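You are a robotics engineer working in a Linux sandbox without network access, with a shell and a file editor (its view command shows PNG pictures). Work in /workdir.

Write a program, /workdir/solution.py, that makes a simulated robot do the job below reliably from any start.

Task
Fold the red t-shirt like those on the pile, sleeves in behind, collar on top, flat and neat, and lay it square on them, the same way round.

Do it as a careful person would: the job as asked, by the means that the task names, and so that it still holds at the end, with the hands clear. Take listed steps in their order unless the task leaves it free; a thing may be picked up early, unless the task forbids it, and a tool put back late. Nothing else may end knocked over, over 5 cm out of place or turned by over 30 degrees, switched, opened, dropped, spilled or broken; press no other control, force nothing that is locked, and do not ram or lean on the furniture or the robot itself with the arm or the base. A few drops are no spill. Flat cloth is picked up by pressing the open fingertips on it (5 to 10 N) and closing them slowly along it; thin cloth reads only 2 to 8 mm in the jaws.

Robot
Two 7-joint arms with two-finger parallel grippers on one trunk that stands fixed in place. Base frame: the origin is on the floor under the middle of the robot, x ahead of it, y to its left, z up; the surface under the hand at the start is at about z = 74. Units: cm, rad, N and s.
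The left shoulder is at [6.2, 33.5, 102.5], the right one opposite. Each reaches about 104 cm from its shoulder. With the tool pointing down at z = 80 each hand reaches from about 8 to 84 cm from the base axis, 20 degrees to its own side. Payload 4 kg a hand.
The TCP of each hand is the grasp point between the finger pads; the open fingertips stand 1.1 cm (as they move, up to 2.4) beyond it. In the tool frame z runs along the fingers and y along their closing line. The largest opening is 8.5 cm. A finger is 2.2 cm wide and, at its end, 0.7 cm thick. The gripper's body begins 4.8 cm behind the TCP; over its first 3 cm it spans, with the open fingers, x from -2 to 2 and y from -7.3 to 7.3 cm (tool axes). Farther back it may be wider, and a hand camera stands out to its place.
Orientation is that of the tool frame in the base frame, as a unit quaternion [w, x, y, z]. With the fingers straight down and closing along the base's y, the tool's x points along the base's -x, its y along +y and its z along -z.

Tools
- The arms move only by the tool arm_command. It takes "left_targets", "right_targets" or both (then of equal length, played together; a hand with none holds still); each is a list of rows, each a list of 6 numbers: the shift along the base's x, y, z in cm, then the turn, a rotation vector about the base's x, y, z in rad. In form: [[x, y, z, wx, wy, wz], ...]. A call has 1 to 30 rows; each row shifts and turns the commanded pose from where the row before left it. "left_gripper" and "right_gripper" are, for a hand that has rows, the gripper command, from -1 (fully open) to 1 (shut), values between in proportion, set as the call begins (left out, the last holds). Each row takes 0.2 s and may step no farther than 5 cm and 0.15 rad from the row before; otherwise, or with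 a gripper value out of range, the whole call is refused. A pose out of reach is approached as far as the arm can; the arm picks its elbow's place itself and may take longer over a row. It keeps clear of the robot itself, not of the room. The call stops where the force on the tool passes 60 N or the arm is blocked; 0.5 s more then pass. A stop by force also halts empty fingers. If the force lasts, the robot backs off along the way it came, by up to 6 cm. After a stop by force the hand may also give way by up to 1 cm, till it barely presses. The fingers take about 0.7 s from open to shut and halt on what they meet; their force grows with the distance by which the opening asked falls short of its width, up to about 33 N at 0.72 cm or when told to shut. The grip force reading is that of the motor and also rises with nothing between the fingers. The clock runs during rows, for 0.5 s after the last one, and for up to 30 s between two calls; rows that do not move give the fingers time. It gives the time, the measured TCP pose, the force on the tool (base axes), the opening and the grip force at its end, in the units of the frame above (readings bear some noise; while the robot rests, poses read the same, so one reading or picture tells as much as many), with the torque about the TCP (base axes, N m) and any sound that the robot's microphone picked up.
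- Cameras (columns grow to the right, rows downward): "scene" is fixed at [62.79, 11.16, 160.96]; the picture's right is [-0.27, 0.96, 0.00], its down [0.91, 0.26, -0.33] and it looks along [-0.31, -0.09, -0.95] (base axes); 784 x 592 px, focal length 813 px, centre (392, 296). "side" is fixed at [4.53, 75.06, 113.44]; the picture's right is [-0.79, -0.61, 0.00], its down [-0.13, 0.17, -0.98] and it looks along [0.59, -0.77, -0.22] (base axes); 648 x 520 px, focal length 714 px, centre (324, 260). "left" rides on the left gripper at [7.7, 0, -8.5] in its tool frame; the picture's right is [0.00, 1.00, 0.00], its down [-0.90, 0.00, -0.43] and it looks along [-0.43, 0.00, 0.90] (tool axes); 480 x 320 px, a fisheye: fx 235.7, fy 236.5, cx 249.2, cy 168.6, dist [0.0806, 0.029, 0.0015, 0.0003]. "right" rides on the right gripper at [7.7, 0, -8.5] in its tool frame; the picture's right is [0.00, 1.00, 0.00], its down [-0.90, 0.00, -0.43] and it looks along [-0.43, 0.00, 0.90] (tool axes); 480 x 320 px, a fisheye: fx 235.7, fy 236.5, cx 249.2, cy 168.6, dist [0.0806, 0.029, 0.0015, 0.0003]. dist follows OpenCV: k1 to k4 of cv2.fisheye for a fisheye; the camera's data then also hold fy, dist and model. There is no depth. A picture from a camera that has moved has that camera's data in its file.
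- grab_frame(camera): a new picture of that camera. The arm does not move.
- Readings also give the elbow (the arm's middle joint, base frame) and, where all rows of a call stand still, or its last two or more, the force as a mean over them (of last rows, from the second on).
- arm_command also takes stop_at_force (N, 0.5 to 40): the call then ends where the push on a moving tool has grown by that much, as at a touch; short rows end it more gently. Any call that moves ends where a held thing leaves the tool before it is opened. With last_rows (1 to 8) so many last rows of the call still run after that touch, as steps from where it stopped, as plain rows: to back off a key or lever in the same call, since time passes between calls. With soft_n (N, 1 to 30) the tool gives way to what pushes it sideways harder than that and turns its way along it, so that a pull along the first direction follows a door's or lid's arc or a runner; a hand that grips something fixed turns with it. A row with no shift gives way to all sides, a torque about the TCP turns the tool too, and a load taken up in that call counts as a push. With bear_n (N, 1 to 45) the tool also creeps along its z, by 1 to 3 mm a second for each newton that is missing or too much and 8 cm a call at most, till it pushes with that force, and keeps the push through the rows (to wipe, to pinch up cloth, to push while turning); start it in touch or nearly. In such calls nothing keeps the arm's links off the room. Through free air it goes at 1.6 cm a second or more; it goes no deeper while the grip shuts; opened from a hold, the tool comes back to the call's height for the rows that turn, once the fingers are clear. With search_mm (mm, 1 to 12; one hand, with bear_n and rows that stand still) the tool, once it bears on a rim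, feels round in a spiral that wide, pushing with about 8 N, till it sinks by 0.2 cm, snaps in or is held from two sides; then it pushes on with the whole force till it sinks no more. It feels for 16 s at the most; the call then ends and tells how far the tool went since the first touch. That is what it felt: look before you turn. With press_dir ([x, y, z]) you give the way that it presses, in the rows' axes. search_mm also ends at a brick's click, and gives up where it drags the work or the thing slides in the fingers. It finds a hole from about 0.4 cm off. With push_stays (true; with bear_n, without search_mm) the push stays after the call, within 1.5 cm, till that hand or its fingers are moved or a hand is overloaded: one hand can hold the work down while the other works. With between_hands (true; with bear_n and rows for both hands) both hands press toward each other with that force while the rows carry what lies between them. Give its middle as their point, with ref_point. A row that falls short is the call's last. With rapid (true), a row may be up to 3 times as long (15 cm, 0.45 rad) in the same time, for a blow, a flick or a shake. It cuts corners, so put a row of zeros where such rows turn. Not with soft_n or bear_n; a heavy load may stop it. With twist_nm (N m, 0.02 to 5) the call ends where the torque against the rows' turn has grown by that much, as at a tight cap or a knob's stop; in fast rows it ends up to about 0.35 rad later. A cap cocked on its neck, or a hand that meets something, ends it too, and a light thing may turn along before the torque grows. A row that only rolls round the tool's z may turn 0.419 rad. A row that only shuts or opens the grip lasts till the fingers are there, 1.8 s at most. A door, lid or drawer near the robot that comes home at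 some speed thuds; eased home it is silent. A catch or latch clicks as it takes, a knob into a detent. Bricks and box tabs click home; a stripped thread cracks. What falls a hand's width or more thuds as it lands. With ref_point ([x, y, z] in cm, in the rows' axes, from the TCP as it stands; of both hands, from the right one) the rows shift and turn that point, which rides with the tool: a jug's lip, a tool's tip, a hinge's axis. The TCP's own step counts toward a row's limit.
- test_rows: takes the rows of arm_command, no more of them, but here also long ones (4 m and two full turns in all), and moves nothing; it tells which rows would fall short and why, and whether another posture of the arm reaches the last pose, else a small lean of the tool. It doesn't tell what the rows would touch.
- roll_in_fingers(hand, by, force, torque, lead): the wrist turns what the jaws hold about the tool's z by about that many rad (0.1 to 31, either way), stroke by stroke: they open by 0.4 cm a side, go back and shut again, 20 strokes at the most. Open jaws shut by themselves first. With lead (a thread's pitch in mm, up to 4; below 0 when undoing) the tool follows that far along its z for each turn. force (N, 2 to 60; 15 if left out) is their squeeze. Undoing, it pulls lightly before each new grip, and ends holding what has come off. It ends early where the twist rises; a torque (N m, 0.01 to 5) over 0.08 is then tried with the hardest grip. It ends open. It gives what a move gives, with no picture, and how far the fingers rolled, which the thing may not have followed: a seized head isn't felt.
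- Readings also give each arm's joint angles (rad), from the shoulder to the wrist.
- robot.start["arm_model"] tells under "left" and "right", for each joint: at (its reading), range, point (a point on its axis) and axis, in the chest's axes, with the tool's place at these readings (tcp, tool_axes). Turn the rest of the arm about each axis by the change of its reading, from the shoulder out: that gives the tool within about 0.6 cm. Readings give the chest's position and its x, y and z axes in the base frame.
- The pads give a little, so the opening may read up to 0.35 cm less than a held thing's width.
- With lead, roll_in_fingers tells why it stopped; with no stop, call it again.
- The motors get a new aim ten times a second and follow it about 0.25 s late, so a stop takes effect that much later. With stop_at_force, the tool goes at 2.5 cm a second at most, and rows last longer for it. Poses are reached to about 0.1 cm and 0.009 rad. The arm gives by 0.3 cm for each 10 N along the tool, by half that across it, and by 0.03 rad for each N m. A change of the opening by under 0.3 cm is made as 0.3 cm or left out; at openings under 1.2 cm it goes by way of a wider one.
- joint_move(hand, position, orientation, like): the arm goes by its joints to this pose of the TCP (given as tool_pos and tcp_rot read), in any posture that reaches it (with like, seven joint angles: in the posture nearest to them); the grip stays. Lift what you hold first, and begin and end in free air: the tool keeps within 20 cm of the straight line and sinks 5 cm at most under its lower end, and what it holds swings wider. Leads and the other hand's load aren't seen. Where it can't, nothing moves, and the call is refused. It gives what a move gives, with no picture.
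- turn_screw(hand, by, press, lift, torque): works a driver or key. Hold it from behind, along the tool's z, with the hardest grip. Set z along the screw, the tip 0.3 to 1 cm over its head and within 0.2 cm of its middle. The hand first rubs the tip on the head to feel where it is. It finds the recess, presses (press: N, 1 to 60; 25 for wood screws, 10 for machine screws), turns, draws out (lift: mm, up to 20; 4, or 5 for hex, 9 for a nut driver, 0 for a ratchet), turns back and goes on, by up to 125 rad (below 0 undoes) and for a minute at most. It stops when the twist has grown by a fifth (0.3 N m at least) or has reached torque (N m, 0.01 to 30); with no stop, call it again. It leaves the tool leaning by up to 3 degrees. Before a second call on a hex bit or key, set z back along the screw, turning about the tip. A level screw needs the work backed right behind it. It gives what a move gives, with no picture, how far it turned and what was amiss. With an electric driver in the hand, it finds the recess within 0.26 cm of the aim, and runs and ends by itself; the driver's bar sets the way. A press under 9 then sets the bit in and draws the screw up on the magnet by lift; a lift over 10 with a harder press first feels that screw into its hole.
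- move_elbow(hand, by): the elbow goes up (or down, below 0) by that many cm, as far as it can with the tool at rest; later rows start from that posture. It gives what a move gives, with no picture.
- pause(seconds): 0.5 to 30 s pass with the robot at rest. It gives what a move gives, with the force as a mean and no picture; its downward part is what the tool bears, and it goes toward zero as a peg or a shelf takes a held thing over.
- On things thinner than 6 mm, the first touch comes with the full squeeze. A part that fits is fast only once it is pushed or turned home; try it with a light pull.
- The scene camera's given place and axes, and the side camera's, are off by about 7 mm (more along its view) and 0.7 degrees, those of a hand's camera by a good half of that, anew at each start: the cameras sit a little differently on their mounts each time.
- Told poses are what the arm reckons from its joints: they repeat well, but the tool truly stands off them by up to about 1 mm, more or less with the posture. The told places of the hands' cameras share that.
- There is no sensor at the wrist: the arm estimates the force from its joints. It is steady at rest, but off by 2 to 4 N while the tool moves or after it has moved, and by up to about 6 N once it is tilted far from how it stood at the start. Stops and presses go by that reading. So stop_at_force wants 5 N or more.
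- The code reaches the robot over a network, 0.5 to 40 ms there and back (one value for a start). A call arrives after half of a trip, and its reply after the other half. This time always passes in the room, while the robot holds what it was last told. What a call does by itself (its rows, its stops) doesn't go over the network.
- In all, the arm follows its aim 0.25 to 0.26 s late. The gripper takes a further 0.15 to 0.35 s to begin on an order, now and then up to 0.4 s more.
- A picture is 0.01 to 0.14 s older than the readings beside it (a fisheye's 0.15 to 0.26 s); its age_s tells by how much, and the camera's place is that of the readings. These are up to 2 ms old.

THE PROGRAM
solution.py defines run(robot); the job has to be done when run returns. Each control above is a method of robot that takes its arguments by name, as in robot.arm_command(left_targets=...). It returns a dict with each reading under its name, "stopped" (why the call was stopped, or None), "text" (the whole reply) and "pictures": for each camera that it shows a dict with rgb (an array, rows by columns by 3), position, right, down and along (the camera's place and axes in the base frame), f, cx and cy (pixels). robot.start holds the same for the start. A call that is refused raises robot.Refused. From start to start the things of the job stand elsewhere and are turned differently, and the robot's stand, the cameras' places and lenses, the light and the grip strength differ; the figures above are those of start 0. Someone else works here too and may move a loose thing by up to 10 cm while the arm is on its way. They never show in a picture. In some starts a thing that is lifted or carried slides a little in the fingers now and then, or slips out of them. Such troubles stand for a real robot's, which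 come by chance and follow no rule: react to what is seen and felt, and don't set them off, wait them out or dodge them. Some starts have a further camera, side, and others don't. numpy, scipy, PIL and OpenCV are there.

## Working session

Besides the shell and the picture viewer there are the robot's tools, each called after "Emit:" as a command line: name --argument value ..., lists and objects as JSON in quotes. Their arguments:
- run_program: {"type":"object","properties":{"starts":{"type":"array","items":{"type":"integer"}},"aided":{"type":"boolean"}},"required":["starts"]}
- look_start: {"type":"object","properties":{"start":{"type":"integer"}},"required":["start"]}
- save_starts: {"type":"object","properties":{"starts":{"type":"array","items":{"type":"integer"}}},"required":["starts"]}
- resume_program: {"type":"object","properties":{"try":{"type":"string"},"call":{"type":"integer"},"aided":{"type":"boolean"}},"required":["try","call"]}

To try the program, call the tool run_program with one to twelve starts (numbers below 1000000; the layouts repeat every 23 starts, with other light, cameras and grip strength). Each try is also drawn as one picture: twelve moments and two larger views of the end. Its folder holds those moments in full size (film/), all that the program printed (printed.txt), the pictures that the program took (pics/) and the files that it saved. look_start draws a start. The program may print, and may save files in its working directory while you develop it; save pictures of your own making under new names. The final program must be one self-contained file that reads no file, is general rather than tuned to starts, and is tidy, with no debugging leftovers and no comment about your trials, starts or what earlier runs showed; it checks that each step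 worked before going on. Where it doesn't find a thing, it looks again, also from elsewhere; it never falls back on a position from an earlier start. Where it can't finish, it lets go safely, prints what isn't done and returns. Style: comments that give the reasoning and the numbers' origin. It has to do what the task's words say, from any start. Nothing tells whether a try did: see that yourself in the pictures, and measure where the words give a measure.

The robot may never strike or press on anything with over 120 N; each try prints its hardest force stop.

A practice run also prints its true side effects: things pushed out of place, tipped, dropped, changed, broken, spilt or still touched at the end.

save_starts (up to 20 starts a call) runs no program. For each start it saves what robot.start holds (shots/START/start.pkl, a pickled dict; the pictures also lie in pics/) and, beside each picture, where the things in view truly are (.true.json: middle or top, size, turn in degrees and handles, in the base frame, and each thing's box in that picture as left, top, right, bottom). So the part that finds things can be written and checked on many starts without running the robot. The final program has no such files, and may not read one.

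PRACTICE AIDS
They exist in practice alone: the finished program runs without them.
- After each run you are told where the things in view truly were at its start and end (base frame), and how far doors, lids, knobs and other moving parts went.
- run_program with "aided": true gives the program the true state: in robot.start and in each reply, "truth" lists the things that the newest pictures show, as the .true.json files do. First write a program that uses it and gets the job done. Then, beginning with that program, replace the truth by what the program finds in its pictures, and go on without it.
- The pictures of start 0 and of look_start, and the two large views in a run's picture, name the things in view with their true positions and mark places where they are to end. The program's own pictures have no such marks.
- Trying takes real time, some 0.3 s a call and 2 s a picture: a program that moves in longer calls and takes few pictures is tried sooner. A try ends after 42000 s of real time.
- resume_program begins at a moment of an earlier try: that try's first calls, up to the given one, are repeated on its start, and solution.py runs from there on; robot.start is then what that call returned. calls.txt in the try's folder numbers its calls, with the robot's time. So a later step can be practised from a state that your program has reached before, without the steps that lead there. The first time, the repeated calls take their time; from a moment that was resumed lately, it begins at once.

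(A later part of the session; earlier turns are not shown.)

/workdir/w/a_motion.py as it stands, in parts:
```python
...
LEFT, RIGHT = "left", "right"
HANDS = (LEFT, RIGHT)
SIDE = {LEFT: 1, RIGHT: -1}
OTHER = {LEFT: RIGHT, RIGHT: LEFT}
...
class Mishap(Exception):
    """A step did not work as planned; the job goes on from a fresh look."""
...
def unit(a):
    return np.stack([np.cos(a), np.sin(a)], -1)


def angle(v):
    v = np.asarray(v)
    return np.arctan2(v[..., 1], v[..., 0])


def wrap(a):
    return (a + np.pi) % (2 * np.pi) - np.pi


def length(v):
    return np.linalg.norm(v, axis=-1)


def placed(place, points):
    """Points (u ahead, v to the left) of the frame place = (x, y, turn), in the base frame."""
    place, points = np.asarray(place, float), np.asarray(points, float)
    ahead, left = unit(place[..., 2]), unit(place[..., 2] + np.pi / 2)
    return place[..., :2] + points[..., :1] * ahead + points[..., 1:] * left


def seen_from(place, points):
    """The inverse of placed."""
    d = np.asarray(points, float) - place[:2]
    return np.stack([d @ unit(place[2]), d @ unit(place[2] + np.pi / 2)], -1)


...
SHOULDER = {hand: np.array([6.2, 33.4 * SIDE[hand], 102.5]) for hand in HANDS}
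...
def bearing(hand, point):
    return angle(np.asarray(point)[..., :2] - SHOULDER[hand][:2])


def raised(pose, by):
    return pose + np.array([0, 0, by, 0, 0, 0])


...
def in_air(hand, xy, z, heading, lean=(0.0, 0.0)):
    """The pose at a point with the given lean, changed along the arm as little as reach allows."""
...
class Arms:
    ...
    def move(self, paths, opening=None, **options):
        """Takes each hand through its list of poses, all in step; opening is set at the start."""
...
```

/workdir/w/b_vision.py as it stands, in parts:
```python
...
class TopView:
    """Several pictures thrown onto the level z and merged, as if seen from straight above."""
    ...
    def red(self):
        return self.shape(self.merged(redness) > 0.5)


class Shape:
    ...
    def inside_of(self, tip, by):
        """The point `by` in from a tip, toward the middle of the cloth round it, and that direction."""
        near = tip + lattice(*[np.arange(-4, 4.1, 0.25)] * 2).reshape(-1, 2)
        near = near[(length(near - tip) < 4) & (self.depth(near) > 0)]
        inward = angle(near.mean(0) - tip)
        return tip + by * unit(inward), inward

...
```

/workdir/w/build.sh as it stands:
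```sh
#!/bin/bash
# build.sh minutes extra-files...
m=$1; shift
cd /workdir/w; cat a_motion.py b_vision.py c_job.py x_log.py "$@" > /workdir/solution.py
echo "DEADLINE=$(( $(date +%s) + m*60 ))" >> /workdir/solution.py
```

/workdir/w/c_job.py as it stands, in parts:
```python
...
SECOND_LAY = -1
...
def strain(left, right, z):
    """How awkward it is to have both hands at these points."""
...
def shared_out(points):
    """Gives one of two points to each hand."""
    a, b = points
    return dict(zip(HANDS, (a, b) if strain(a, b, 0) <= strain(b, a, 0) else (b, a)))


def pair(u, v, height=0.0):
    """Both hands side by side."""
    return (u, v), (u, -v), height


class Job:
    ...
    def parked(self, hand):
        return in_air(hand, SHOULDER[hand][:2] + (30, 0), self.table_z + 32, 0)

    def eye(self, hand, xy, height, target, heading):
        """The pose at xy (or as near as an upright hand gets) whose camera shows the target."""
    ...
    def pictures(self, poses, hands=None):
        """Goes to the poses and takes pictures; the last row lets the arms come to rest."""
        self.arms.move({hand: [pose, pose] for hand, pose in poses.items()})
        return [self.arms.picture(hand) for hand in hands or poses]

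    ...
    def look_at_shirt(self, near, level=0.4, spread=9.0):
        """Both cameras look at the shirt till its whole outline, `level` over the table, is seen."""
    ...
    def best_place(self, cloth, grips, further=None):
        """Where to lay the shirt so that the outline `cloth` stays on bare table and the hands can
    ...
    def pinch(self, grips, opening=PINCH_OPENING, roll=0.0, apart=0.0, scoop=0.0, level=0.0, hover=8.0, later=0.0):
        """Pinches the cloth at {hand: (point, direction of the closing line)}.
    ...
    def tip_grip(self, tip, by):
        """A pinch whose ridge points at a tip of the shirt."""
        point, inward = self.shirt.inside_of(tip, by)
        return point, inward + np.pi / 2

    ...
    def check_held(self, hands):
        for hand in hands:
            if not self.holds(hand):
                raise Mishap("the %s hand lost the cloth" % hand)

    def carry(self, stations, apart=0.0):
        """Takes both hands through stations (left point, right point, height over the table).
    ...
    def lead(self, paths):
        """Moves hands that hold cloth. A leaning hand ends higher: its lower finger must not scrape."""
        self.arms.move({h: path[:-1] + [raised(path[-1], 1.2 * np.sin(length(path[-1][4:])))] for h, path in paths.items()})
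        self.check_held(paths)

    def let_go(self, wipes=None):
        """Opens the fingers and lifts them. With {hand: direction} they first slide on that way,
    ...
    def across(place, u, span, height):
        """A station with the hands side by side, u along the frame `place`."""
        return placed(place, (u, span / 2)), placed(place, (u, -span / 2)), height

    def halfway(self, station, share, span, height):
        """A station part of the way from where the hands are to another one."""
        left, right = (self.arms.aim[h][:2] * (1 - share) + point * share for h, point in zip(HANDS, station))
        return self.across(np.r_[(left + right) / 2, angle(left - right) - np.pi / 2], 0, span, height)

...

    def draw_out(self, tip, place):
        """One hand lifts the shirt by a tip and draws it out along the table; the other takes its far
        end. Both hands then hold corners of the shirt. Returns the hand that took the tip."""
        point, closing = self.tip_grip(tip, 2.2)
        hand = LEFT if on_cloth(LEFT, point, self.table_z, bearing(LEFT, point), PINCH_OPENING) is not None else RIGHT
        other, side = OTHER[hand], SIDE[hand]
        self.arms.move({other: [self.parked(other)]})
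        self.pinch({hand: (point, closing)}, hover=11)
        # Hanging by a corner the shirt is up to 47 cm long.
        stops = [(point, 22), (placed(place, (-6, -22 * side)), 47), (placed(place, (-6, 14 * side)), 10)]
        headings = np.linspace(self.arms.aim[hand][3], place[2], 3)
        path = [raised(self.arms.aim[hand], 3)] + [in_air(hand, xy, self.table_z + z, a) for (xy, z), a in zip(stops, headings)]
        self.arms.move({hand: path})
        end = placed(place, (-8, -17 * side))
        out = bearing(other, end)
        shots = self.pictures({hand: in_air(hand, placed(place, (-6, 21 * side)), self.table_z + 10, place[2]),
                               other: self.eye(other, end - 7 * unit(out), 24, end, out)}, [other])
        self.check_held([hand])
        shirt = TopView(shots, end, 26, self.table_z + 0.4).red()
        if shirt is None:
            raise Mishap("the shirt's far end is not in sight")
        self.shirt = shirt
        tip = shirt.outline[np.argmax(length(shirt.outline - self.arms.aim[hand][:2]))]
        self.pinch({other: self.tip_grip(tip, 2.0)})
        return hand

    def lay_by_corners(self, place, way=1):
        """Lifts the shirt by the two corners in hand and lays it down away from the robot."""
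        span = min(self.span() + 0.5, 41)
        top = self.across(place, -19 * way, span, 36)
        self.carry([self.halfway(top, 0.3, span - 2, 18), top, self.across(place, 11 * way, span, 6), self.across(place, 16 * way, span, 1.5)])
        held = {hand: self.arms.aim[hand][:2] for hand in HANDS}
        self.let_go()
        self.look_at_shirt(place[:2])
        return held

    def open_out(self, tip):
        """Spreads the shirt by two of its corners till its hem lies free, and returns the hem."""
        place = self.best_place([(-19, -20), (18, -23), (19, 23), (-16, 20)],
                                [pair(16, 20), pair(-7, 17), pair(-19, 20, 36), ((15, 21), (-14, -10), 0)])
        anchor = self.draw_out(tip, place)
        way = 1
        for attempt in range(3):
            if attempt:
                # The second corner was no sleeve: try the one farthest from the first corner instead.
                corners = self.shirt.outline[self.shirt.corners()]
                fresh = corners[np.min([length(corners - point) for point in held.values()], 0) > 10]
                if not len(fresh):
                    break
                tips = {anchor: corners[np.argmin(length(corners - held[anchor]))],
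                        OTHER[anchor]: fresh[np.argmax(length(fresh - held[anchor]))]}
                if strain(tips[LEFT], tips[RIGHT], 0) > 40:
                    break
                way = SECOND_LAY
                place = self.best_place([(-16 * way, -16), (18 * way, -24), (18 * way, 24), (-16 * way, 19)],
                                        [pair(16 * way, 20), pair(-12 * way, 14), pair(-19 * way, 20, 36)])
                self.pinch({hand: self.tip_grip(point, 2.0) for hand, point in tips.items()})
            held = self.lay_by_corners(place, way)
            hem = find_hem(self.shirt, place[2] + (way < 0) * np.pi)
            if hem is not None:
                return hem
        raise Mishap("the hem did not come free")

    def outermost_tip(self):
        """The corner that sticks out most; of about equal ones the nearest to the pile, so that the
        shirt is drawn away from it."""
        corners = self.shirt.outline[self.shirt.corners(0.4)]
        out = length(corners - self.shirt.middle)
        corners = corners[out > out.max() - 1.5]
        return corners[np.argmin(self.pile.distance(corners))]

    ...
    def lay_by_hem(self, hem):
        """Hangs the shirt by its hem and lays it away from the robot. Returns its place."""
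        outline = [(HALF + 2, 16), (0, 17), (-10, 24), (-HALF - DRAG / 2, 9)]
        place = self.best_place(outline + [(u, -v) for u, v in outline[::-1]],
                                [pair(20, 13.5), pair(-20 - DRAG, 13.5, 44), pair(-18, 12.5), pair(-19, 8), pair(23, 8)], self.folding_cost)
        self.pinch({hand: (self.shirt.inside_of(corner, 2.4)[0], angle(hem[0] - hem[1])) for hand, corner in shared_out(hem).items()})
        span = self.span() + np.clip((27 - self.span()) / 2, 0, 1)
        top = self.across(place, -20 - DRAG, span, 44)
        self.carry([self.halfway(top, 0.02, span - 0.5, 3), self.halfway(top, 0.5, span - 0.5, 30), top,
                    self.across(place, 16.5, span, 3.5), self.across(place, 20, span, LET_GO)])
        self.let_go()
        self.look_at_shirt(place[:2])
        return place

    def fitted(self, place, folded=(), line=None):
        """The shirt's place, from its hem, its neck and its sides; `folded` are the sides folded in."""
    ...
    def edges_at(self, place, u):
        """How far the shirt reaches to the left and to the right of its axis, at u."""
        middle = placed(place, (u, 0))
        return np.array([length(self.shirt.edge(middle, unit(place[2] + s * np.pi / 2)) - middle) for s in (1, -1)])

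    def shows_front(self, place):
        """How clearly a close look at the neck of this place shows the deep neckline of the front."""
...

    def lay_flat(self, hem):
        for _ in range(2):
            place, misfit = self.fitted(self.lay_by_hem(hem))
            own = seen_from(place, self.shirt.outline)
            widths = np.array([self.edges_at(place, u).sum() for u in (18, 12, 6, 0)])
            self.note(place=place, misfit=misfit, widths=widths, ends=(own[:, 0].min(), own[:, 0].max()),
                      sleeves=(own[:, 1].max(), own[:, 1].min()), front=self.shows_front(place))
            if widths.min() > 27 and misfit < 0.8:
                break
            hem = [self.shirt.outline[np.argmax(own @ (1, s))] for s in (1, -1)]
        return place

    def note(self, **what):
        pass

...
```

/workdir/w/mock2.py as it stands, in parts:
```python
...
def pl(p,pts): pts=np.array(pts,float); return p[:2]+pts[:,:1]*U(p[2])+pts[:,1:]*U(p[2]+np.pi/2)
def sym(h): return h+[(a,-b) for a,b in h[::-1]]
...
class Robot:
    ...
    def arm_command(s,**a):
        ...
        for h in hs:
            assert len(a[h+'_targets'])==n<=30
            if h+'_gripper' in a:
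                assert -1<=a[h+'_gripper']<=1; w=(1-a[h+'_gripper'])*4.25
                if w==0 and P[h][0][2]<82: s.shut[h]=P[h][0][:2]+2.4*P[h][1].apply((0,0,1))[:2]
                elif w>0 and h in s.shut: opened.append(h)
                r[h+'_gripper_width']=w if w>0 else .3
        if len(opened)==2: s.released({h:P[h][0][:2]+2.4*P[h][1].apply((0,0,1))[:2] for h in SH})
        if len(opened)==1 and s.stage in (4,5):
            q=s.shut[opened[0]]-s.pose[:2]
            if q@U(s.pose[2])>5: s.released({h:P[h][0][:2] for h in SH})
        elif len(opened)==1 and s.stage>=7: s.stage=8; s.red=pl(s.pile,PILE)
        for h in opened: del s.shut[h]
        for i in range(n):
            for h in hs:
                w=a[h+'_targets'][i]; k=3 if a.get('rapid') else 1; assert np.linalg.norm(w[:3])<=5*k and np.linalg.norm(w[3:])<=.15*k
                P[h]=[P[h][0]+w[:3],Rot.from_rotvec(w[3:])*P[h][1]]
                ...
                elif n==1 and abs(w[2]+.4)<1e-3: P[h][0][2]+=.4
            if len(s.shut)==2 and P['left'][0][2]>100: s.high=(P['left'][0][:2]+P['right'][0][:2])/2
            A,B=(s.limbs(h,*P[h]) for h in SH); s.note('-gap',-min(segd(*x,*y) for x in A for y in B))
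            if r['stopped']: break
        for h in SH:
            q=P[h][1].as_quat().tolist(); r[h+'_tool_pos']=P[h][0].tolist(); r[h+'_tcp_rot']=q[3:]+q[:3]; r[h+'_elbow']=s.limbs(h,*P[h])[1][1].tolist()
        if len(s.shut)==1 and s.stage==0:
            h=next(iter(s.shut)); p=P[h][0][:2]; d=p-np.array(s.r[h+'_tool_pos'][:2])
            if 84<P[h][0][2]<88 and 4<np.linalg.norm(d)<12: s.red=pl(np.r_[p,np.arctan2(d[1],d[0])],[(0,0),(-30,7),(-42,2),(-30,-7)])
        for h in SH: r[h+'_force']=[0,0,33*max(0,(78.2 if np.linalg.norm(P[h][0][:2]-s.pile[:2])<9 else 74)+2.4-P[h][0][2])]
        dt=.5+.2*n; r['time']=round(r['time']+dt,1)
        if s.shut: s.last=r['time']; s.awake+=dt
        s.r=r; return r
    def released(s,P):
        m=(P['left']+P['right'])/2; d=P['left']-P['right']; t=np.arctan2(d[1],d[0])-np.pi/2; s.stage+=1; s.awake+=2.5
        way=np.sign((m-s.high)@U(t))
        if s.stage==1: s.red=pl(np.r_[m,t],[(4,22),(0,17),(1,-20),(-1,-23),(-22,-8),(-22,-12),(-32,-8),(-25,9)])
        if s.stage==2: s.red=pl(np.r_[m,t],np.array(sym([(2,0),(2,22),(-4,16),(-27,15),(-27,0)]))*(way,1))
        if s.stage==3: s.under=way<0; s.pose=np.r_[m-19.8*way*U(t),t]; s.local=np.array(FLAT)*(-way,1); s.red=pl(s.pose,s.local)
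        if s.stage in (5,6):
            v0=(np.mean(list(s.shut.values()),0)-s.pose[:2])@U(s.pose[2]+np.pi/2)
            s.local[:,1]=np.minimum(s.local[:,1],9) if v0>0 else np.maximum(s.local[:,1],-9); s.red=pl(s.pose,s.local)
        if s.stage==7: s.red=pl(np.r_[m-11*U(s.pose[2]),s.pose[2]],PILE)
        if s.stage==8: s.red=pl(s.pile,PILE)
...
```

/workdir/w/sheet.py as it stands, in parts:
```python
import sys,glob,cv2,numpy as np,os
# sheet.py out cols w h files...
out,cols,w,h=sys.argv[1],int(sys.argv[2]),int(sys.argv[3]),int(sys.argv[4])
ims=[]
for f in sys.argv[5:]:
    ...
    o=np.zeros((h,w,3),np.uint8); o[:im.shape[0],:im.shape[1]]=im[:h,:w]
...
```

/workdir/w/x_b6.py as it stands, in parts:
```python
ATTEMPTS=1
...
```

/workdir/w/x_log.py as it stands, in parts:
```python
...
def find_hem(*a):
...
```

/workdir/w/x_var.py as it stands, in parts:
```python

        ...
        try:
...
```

```bash
cd /workdir/w; python3 - <<'E'
c=open('c_job.py').read()
i=c.index('    def draw_out('); j=c.index('        self.arms.move({other: [self.parked(other)]})')
c=c[:i]+'''    def draw_out(self, hand, grip, place):
        """One hand lifts the shirt by a tip and draws it out along the table; the other takes its far
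        end. Both hands then hold corners of the shirt."""
        other, side, point = OTHER[hand], SIDE[hand], grip[0]
'''+c[j:]
c=c.replace("self.pinch({hand: (point, closing)}, hover=11)","self.pinch({hand: grip}, hover=11)")
c=c.replace("        self.pinch({other: self.tip_grip(tip, 2.0)})\n        return hand\n","        self.pinch({other: self.tip_grip(tip, 2.0)})\n")
i=c.index('    def lay_by_corners('); j=c.index('    def outermost_tip(')
c=c[:i]+'''    def lay_by_corners(self, place, way):
        """Lifts the shirt by the two corners in hand and lays it down away from the robot (way 1)
        or toward it (-1). Returns where the corners were let go."""
        span = min(self.span() + 0.5, 41)
        top = self.across(place, -19 * way, span, 36)
        self.carry([self.halfway(top, 0.3, span - 2, 18), top, self.across(place, 11 * way, span, 6), self.across(place, 16 * way, span, 1.5)])
        held = {hand: self.arms.aim[hand][:2] for hand in HANDS}
        self.let_go()
        self.look_at_shirt(place[:2])
        return held

    def lay_again(self, tips, way):
        """Takes the shirt by {hand: corner} and lays it down anew."""
        place = self.best_place([(-16 * way, -16), (18 * way, -24), (18 * way, 24), (-16 * way, 19)],
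                                [pair(16 * way, 20), pair(-12 * way, 14), pair(-19 * way, 20, 36)])
        self.pinch({hand: self.tip_grip(point, 2.0) for hand, point in tips.items()})
        return self.lay_by_corners(place, way), place[2] + (way < 0) * np.pi

    def open_out(self, tip):
        """Spreads the shirt by two of its corners till its hem lies free, and returns the hem."""
        grip = self.tip_grip(tip, 2.2)
        anchor = LEFT if length(grip[0] - SHOULDER[LEFT][:2]) < 92 else RIGHT
        side = SIDE[anchor]
        place = self.best_place([(-19, -20 * side), (18, -23 * side), (19, 23 * side), (-16, 20 * side)],
                                [pair(16, 20), pair(-7, 17), pair(-19, 20, 36), (*((15, 21 * side), (-14, -10 * side))[::side], 0)])
        self.draw_out(anchor, grip, place)
        held, laid = self.lay_by_corners(place, 1), place[2]
        for attempt in range(3):
            hem = find_hem(self.shirt, laid)
            if hem is not None:
                return hem
            # The second corner was no sleeve: try the one farthest from the first corner instead.
            corners = self.shirt.outline[self.shirt.corners()]
            fresh = corners[np.min([length(corners - point) for point in held.values()], 0) > 10]
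            if attempt == 2 or not len(fresh):
                break
            tips = {anchor: corners[np.argmin(length(corners - held[anchor]))],
                    OTHER[anchor]: fresh[np.argmax(length(fresh - held[anchor]))]}
            if strain(tips[LEFT], tips[RIGHT], 0) > 60:
                break
            held, laid = self.lay_again(tips, SECOND_LAY)
        raise Mishap("the hem did not come free")

'''+c[j:]
i=c.index('    def lay_flat('); j=c.index('    def note(')
c=c[:i]+'''    def side_tips(self, place, side):
        """The hem's corner and the sleeve's tip on one side."""
        own = seen_from(place, self.shirt.outline)
        return self.shirt.outline[[np.argmax(own @ (1, side)), np.argmax(np.where(own[:, 0] < 0, own @ (-0.4, side), -99))]]

    def turn_over(self, place):
        """Takes the shirt by one side and lays it on its other face. Returns the hem."""
        tips = min((shared_out(self.side_tips(place, side)) for side in (1, -1)), key=lambda t: strain(t[LEFT], t[RIGHT], 0))
        hands = np.r_[tips[LEFT], angle(tips[LEFT] - tips[RIGHT]) - np.pi / 2]
        self.lay_again(tips, int(np.sign(seen_from(hands, place[:2])[0])))
        hem = find_hem(self.shirt)
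        if hem is None:
            raise Mishap("the hem did not come free")
        return hem

    def lay_flat(self, hem):
        """Lays the shirt flat on its face, and returns its place."""
        for _ in range(4):
            place, misfit = self.fitted(self.lay_by_hem(hem))
            own = seen_from(place, self.shirt.outline)
            widths = np.array([self.edges_at(place, u).sum() for u in (18, 12, 6, 0)])
            front = self.shows_front(place)
            self.note(place=place, misfit=misfit, widths=widths, ends=(own[:, 0].min(), own[:, 0].max()),
                      sleeves=(own[:, 1].max(), own[:, 1].min()), front=front)
            if front > 5.2:
                hem = self.turn_over(place)
            elif widths.min() < 27 or misfit > 0.9:
                hem = [self.side_tips(place, side)[0] for side in (1, -1)]
            else:
                return place
        raise Mishap("the shirt does not lie flat")

'''+c[j:]
open('c_job.py','w').write(c)
m=open('mock2.py').read()
m=m.replace("if s.stage==1: s.red=pl(np.r_[m,t],[(4,22),(0,17),(1,-20),(-1,-23),(-22,-8),(-22,-12),(-32,-8),(-25,9)])","k=1 if next(iter(s.shut))=='left' else -1\n        if s.stage==1: s.k=k; s.red=pl(np.r_[m,t],np.array([(4,22),(0,17),(1,-20),(-1,-23),(-22,-8),(-22,-12),(-32,-8),(-25,9)])*(1,k))")
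m=m.replace("np.array(sym([(2,0),(2,22),(-4,16),(-27,15),(-27,0)]))*(way,1))","np.array([(2,21),(-28,21),(-28,-4),(-32,-10),(-22,-19),(-6,-20),(2,-22),(5,-12),(2,-4)])*(way,s.k))")
open('mock2.py','w').write(m)
E
cd ..; w/build.sh 200 x_var.py x_b6.py; (timeout 550 python3 w/mock2.py 0 1 4 5 2 11 & timeout 550 python3 w/mock2.py 13 12 22 14 19 3; wait); for k in 0 1 4 5 2 11 12 13 22 14 19 3; do echo $k $(grep '^pinch' /tmp/mock/$k/log.txt | awk '{print substr($2,1,1) ((NF>25)?"2":"")}'); done; grep -v '^  t=' /tmp/mock/13/log.txt | cut -c1-150
```

```text
mishap the cloth is out of reach
13 st 2 aw 29 stretch=70.88@1 -near=-29.42@0 j6=1.84@0 -low=-4.94@1 -gap=-15.68@1 j7=1.67@0 outside=18.34@0 [74.0,-32.0,0.2]cost14.37 [70.0,-34.0,0.7]cost6.49 [68.0,-30.0,0.7]cost123.15
0 st 8 aw 75 stretch=70.77@1 -near=-27.96@3 j6=1.84@0 -low=-5.99@7 -gap=-13.72@6 j7=2.45@2 outside=-8.94@2 [58.0,18.0,-0.1]cost0.03 [56.0,18.0,0.0]cost0.0 [56.0,18.0,-0.5]cost11.54
12 st 8 aw 77 stretch=70.93@0 -near=-29.42@0 j6=1.93@2 -low=-5.55@7 -gap=-13.0@6 j7=3.14@2 outside=-13.12@0 [60.0,-10.0,0.0]cost0.0 [58.0,-12.0,0.0]cost0.0 [54.0,-8.0,-1.0]cost10.81
1 st 8 aw 74 stretch=71.94@7 -near=-29.42@0 j6=1.85@2 -low=-5.45@6 -gap=-7.27@5 j7=2.77@3 outside=0.8@2 [60.0,32.0,0.0]cost1.75 [60.0,26.0,0.0]cost0.73 [64.0,28.0,-0.4]cost35.85
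22 st 8 aw 74 stretch=71.78@7 -near=-29.21@0 j6=1.93@2 -low=-4.42@7 -gap=-13.72@6 j7=3.1@2 outside=-6.31@2 [64.0,8.0,0.0]cost0.34 [64.0,4.0,0.0]cost0.0 [68.0,12.0,-0.7]cost41.02
4 st 8 aw 77 stretch=70.8@1 -near=-29.21@0 j6=1.87@2 -low=-5.69@7 -gap=-13.66@6 j7=3.13@3 outside=-0.36@2 [62.0,18.0,-0.1]cost0.14 [60.0,14.0,0.0]cost0.0 [64.0,16.0,-0.6]cost20.44
14 st 8 aw 74 stretch=70.93@4 -near=-28.73@0 j6=1.84@0 -low=-6.12@2 -gap=-13.57@6 j7=2.42@2 outside=-4.75@2 [58.0,26.0,-0.1]cost0.08 [56.0,22.0,0.0]cost0.01 [58.0,22.0,-0.5]cost22.59
5 st 8 aw 77 stretch=70.91@7 -near=-29.21@0 j6=1.85@2 -low=-6.01@7 -gap=-13.5@6 j7=2.55@2 outside=-13.48@4 [60.0,14.0,0.0]cost0.02 [58.0,16.0,0.0]cost0.0 [56.0,12.0,-0.6]cost11.47
19 st 8 aw 75 stretch=70.99@0 -near=-29.42@0 j6=1.95@2 -low=-5.64@1 outside=2.72@2 -gap=-15.44@6 j7=2.66@7 [60.0,38.0,0.1]cost4.01 [60.0,34.0,0.0]cost2.64 [64.0,36.0,-0.5]cost70.84
2 st 8 aw 75 stretch=70.89@4 -near=-29.21@0 j6=1.84@0 -low=-6.77@7 -gap=-13.16@6 j7=3.1@2 outside=-14.08@0 [60.0,-8.0,0.0]cost0.0 [58.0,-10.0,0.0]cost0.0 [60.0,12.0,-0.6]cost14.62
3 st 8 aw 74 stretch=70.97@2 -near=-29.21@0 j6=1.85@2 -low=-7.15@7 -gap=-13.25@6 j7=3.11@2 outside=-13.59@4 [60.0,6.0,0.0]cost0.0 [56.0,8.0,0.0]cost0.0 [56.0,12.0,-0.6]cost11.3
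11 st 8 aw 74 stretch=70.96@7 -near=-29.21@0 j6=1.85@2 -low=-7.16@7 -gap=-13.26@6 j7=3.14@2 outside=-12.72@4 [60.0,6.0,0.0]cost0.0 [56.0,4.0,0.0]cost0.0 [56.0,12.0,-0.6]cost10.98
0 l r l2 l2 l2 l l l2 l2 l2
1 l r l2 l2 l2 l l l2 l2 l2
4 l r l2 l2 l2 l l l2 l2 l2
5 l r l2 l2 l2 l l l l l2 l2
2 l r l2 l2 l2 l l l2 l2 r
11 l r l2 l2 l2 l l l2 l2 r
12 l r l2 l2 l2 r r r r l2 r
13 r l r2 l2
22 l r l2 l2 l2 l l l2 l2 r
14 l r l2 l2 l2 l l l2 l2 r
19 l r l2 l2 l2 l l l l l2 l
3 l r l2 l2 l2 l l l2 l2 r
layout 13 {'SCOOP': 0.6, 'BITE': 3.5, 'SPREAD_LIFT': 13.0, 'HALF_ARC': 8.0}
## survey t 0.0 real 0
height 74.0 [66, -16]
height 78.2 [49.28, -63.62]
mount [0.0, 0.0, -0.0, 0.0, 0.0, 0.0] [-0.0, 0.0, -0.01, 0.0, -0.0, -0.0]
pile [49.0, -61.11, -0.76] 21.68 17.68 misfit 0.25 sure 1.26 err [-0.23, 0.0] -0.3
shirt area 349.08 TRUTH c[[0, 0, 0], [0, 0, 0], [0, 0, 0], [0, 0, 0]] n[0, 0, 0] open 0 top 0
hem None doubt 1.7
place [74.0, -32.0, 0.2] cost 14.37
## draw_out t 44.3 real 6
pinch right [69.25, -50.68] 3.23 TRUTH c[[0, 0, 0], [0, 0, 0], [0, 0, 0], [0, 0, 0]] n[0, 0, 0] open 0 top 0
   unmoved 0.0
   got (0.3, 0.1)
pinch left [66.7, -14.44] 0.02 TRUTH c[[0, 0, 0], [0, 0, 0], [0, 0, 0], [0, 0, 0]] n[0, 0, 0] open 0 top 0
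   unmoved 0.0
   got (0.3, 0.0)
## lay_by_corners t 63.0 real 6
shirt area 845.92 TRUTH c[[0, 0, 0], [0, 0, 0], [0, 0, 0], [0, 0, 0]] n[0, 0, 0] open 0 top 0
hem None doubt 1.7
place [70.0, -34.0, 0.7] cost 6.49
pinch right [94.84, -48.01] 4.22 left [59.08, -27.79] 1.34 TRUTH c[[0, 0, 0], [0, 0, 0], [0, 0, 0], [0, 0, 0]] n[0, 0, 0] open 0 top 0
   unmoved 0.0
   unmoved 0.0
   got (0.3, 0.1) (0.3, 0.0)
## lay_by_corners t 78.1 real 7
shirt area 1259.2 TRUTH c[[0, 0, 0], [0, 0, 0], [0, 0, 0], [0, 0, 0]] n[0, 0, 0] open 0 top 0
hem [[69.81, -61.31], [92.27, -42.43]] doubt 1.09
## lay_by_hem t 88.3 real 7
place [68.0, -30.0, 0.7] cost 123.15
pinch left [89.9, -42.11] -2.44 right [70.0, -58.92] -2.44 TRUTH c[[0, 0, 0], [0, 0, 0], [0, 0, 0], [0, 0, 0]] n[0, 0, 0] open 0 top 0
MISHAP the cloth is out of reach
END real 8
```

```bash
cd /workdir/w; python3 - <<'E'
c=open('c_job.py').read()
i=c.index('    def draw_out('); j=c.index('    def lay_by_corners(')
c=c[:i]+'''    def draw_out(self, tip, place):
        """Lifts the shirt by a tip and draws it out along the table. The left hand then holds that
        tip and the right one the far end: both are corners of the shirt."""
        point, closing = self.tip_grip(tip, 2.2)
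        hand = LEFT if length(point - SHOULDER[LEFT][:2]) < 92 else RIGHT
        self.arms.move({OTHER[hand]: [self.parked(OTHER[hand])]})
        self.pinch({hand: (point, closing)}, hover=11)
        # Hanging by a corner the shirt is up to 47 cm long.
        stops = [(point, 22), (placed(place, (-6, -22)), 47), (placed(place, (-6, 14)), 10)]
        headings = np.linspace(self.arms.aim[hand][3], place[2], 3)
        path = [raised(self.arms.aim[hand], 3)] + [in_air(hand, xy, self.table_z + z, a) for (xy, z), a in zip(stops, headings)]
        self.arms.move({hand: path})
        held, end = placed(place, [(-6, 21), (-8, -17)])
        if hand == LEFT:
            out = bearing(RIGHT, end)
            shots = self.pictures({LEFT: in_air(LEFT, held, self.table_z + 10, place[2]),
                                   RIGHT: self.eye(RIGHT, end - 7 * unit(out), 24, end, out)}, [RIGHT])
            self.check_held([LEFT])
            shirt, grips = TopView(shots, end, 26, self.table_z + 0.4).red(), {}
            if shirt is None:
                raise Mishap("the shirt's far end is not in sight")
            self.shirt = shirt
        else:
            self.lead({RIGHT: [in_air(RIGHT, held, self.table_z + 1.5, place[2])]})
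            self.let_go()
            outline = self.look_at_shirt((held + end) / 2).outline
            grips = {LEFT: self.tip_grip(outline[np.argmax(length(outline - end))], 2.0)}
        outline = self.shirt.outline
        self.pinch({**grips, RIGHT: self.tip_grip(outline[np.argmax(length(outline - held))], 2.0)})

'''+c[j:]
i=c.index("        grip = self.tip_grip(tip, 2.2)\n"); j=c.index("        held, laid = self.lay_by_corners(place, 1)")
c=c[:i]+'''        place = self.best_place([(-19, -20), (18, -23), (19, 23), (-16, 20)],
                                [pair(16, 20), pair(-7, 17), pair(-19, 20, 36), ((15, 21), (-14, -10), 0)])
        self.draw_out(tip, place)
'''+c[j:]
c=c.replace('''            tips = {anchor: corners[np.argmin(length(corners - held[anchor]))],
                    OTHER[anchor]: fresh[np.argmax(length(fresh - held[anchor]))]}''','''            tips = {LEFT: corners[np.argmin(length(corners - held[LEFT]))], RIGHT: fresh[np.argmax(length(fresh - held[LEFT]))]}''')
c=c.replace('''        self.pinch({hand: (self.shirt.inside_of(corner, 2.4)[0], angle(hem[0] - hem[1])) for hand, corner in shared_out(hem).items()})
''','''        corners = shared_out(hem)
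        along = angle(corners[LEFT] - corners[RIGHT])
        self.pinch({hand: (self.shirt.inside_of(corner, 2.4)[0], along) for hand, corner in corners.items()},
                   later=0.6 * wrap(place[2] + np.pi / 2 - along))
''')
open('c_job.py','w').write(c)
m=open('mock2.py').read()
m=m.replace("k=1 if next(iter(s.shut))=='left' else -1","k=1")
m=m.replace("        if len(opened)==1 and s.stage in (4,5):","        if len(opened)==1 and s.stage==0: s.red=pl(np.r_[P['right'][0][:2],s.dirn],[(2,0),(-30,7),(-42,2),(-30,-7)])\n        if len(opened)==1 and s.stage in (4,5):")
m=m.replace("            if 84<P[h][0][2]<88 and","            s.dirn=np.arctan2(d[1],d[0])\n            if 84<P[h][0][2]<88 and")
open('mock2.py','w').write(m)
E
cd ../runs; f=""; for d in d06_shirt.png d07_pinch.png d09_pinch.png; do for k in 7 8 10 16 21; do f="$f 012_start$k/$d"; done; done; python3 ../w/sheet.py ../w/s.png 5 330 330 $f
cd ..; w/build.sh 200 x_var.py x_b6.py; (timeout 550 python3 w/mock2.py 0 1 4 5 2 11 & timeout 550 python3 w/mock2.py 13 12 22 14 19 3; wait)
```

```text
13 st 8 aw 70 stretch=70.86@5 -near=-29.42@0 j6=1.86@2 -low=-5.36@5 -gap=-15.15@6 j7=2.35@1 outside=18.34@0 [70.0,-32.0,0.6]cost4.74 [70.0,-34.0,0.7]cost6.52 [68.0,-30.0,0.7]cost124.18
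0 st 8 aw 75 stretch=70.96@4 -near=-27.96@3 j6=1.84@0 -low=-5.99@7 -gap=-13.55@6 j7=2.45@2 outside=-8.98@2 [58.0,18.0,-0.1]cost0.03 [56.0,18.0,0.0]cost0.0 [56.0,18.0,-0.5]cost11.54
12 st 8 aw 77 stretch=70.95@2 -near=-29.42@0 j6=1.93@2 -low=-5.55@7 -gap=-13.06@6 j7=2.21@2 outside=-13.12@0 [60.0,-10.0,0.0]cost0.0 [58.0,-12.0,0.0]cost0.0 [54.0,-8.0,-1.0]cost10.79
1 st 8 aw 74 stretch=71.73@7 -near=-29.42@0 j6=1.84@0 -low=-5.83@6 -gap=-8.25@5 j7=2.14@2 outside=-2.91@2 [60.0,32.0,0.0]cost1.73 [60.0,26.0,0.0]cost0.73 [64.0,26.0,-0.4]cost35.31
22 st 8 aw 74 stretch=71.65@7 -near=-29.21@0 j6=1.93@2 -low=-4.42@7 -gap=-13.72@6 j7=2.42@2 outside=-15.76@4 [66.0,8.0,0.0]cost0.43 [66.0,4.0,0.0]cost0.04 [68.0,12.0,-0.7]cost43.99
4 st 8 aw 77 stretch=70.96@1 -near=-29.21@0 j6=1.87@2 -low=-5.73@7 -gap=-13.57@6 j7=2.49@2 outside=-7.31@2 [60.0,16.0,0.0]cost0.05 [60.0,14.0,0.0]cost0.0 [64.0,16.0,-0.6]cost19.42
5 st 8 aw 77 stretch=70.96@0 -near=-29.21@0 j6=1.85@2 -low=-6.01@7 -gap=-13.16@6 j7=2.56@2 outside=-13.44@4 [60.0,14.0,0.0]cost0.02 [58.0,16.0,0.0]cost0.0 [56.0,12.0,-0.6]cost11.16
14 st 8 aw 73 stretch=70.91@2 -near=-28.73@0 j6=1.85@2 -low=-6.23@2 -gap=-13.66@6 j7=2.5@2 outside=-6.06@2 [58.0,26.0,-0.1]cost0.08 [56.0,22.0,0.0]cost0.01 [60.0,22.0,-0.6]cost23.45
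mishap the cloth is out of reach
19 st 2 aw 29 stretch=70.98@0 -near=-29.42@0 j6=1.95@2 -low=-5.63@0 outside=0.09@0 -gap=-20.69@1 j7=1.68@0 [60.0,38.0,0.1]cost4.07 [64.0,36.0,-0.2]cost2.93 [64.0,36.0,-0.5]cost75.13
2 st 8 aw 75 stretch=70.95@4 -near=-29.21@0 j6=1.84@0 -low=-6.76@7 -gap=-13.48@6 j7=2.17@2 outside=-14.08@0 [60.0,-8.0,0.0]cost0.0 [58.0,-10.0,0.0]cost0.0 [60.0,12.0,-0.6]cost14.63
3 st 8 aw 73 stretch=70.96@1 -near=-29.21@0 j6=1.85@2 -low=-7.15@7 -gap=-13.06@6 j7=2.41@2 outside=-13.56@4 [60.0,6.0,0.0]cost0.0 [58.0,10.0,0.0]cost0.0 [56.0,12.0,-0.6]cost11.15
11 st 8 aw 74 stretch=70.9@1 -near=-29.21@0 j6=1.85@2 -low=-7.18@7 -gap=-13.05@6 j7=2.03@2 outside=-12.72@4 [60.0,6.0,0.0]cost0.0 [56.0,4.0,0.0]cost0.0 [56.0,12.0,-0.6]cost11.18
```

View /workdir/w/s.png

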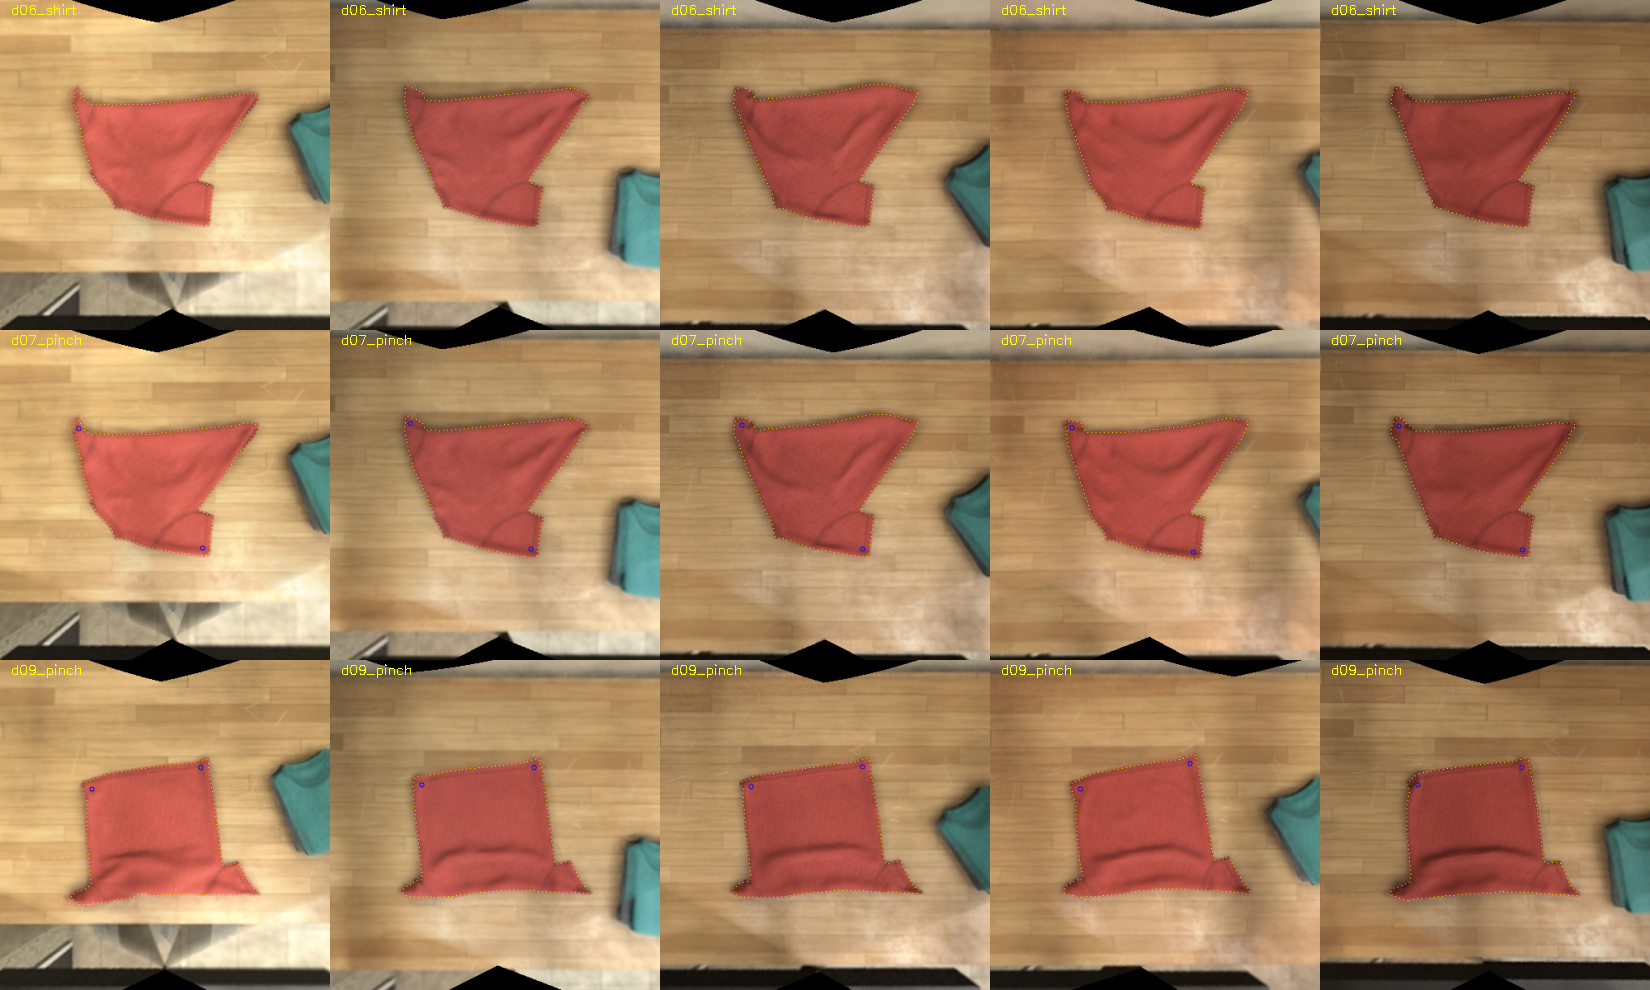

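```bash
cd /workdir; python3 - <<'E'
m=open('w/mock2.py').read()
m=m.replace("np.array([(2,21),(-28,21),(-28,-4),(-32,-10),(-22,-19),(-6,-20),(2,-22),(5,-12),(2,-4)])*(way,s.k))","np.array(sym([(2,0),(2,22),(-4,16),(-27,15),(-27,0)]))*(way,1))")
open('w/mock2.py','w').write(m)
E
w/build.sh 200 x_var.py x_b6.py; (timeout 550 python3 w/mock2.py 1 4 & timeout 550 python3 w/mock2.py 13 19; wait); w/build.sh 200 x_var.py x_b6.py
```

```text
1 st 8 aw 75 stretch=71.97@7 -near=-29.42@0 j6=1.84@2 -low=-5.83@6 -gap=-8.25@5 j7=1.68@0 outside=-4.26@0 [60.0,32.0,0.0]cost1.38 [60.0,26.0,0.0]cost0.67 [64.0,26.0,-0.4]cost33.41
13 st 8 aw 69 stretch=70.91@1 -near=-29.01@0 j6=1.84@0 -low=-5.36@5 -gap=-14.99@7 j7=2.34@1 outside=18.34@0 [70.0,-32.0,0.6]cost4.5 [70.0,-34.0,0.7]cost5.94 [68.0,-30.0,0.7]cost116.79
19 st 8 aw 76 stretch=70.98@4 -near=-29.42@0 j6=1.95@2 -low=-5.73@0 outside=0.09@0 -gap=-15.5@6 j7=2.63@7 [60.0,38.0,0.1]cost4.02 [60.0,34.0,0.0]cost2.65 [64.0,36.0,-0.5]cost72.15
4 st 8 aw 75 stretch=70.94@2 -near=-29.21@0 j6=1.87@2 -low=-5.73@7 -gap=-13.57@6 j7=1.71@2 outside=-19.51@4 [60.0,16.0,0.0]cost0.05 [60.0,14.0,0.0]cost0.0 [64.0,16.0,-0.6]cost19.44
```

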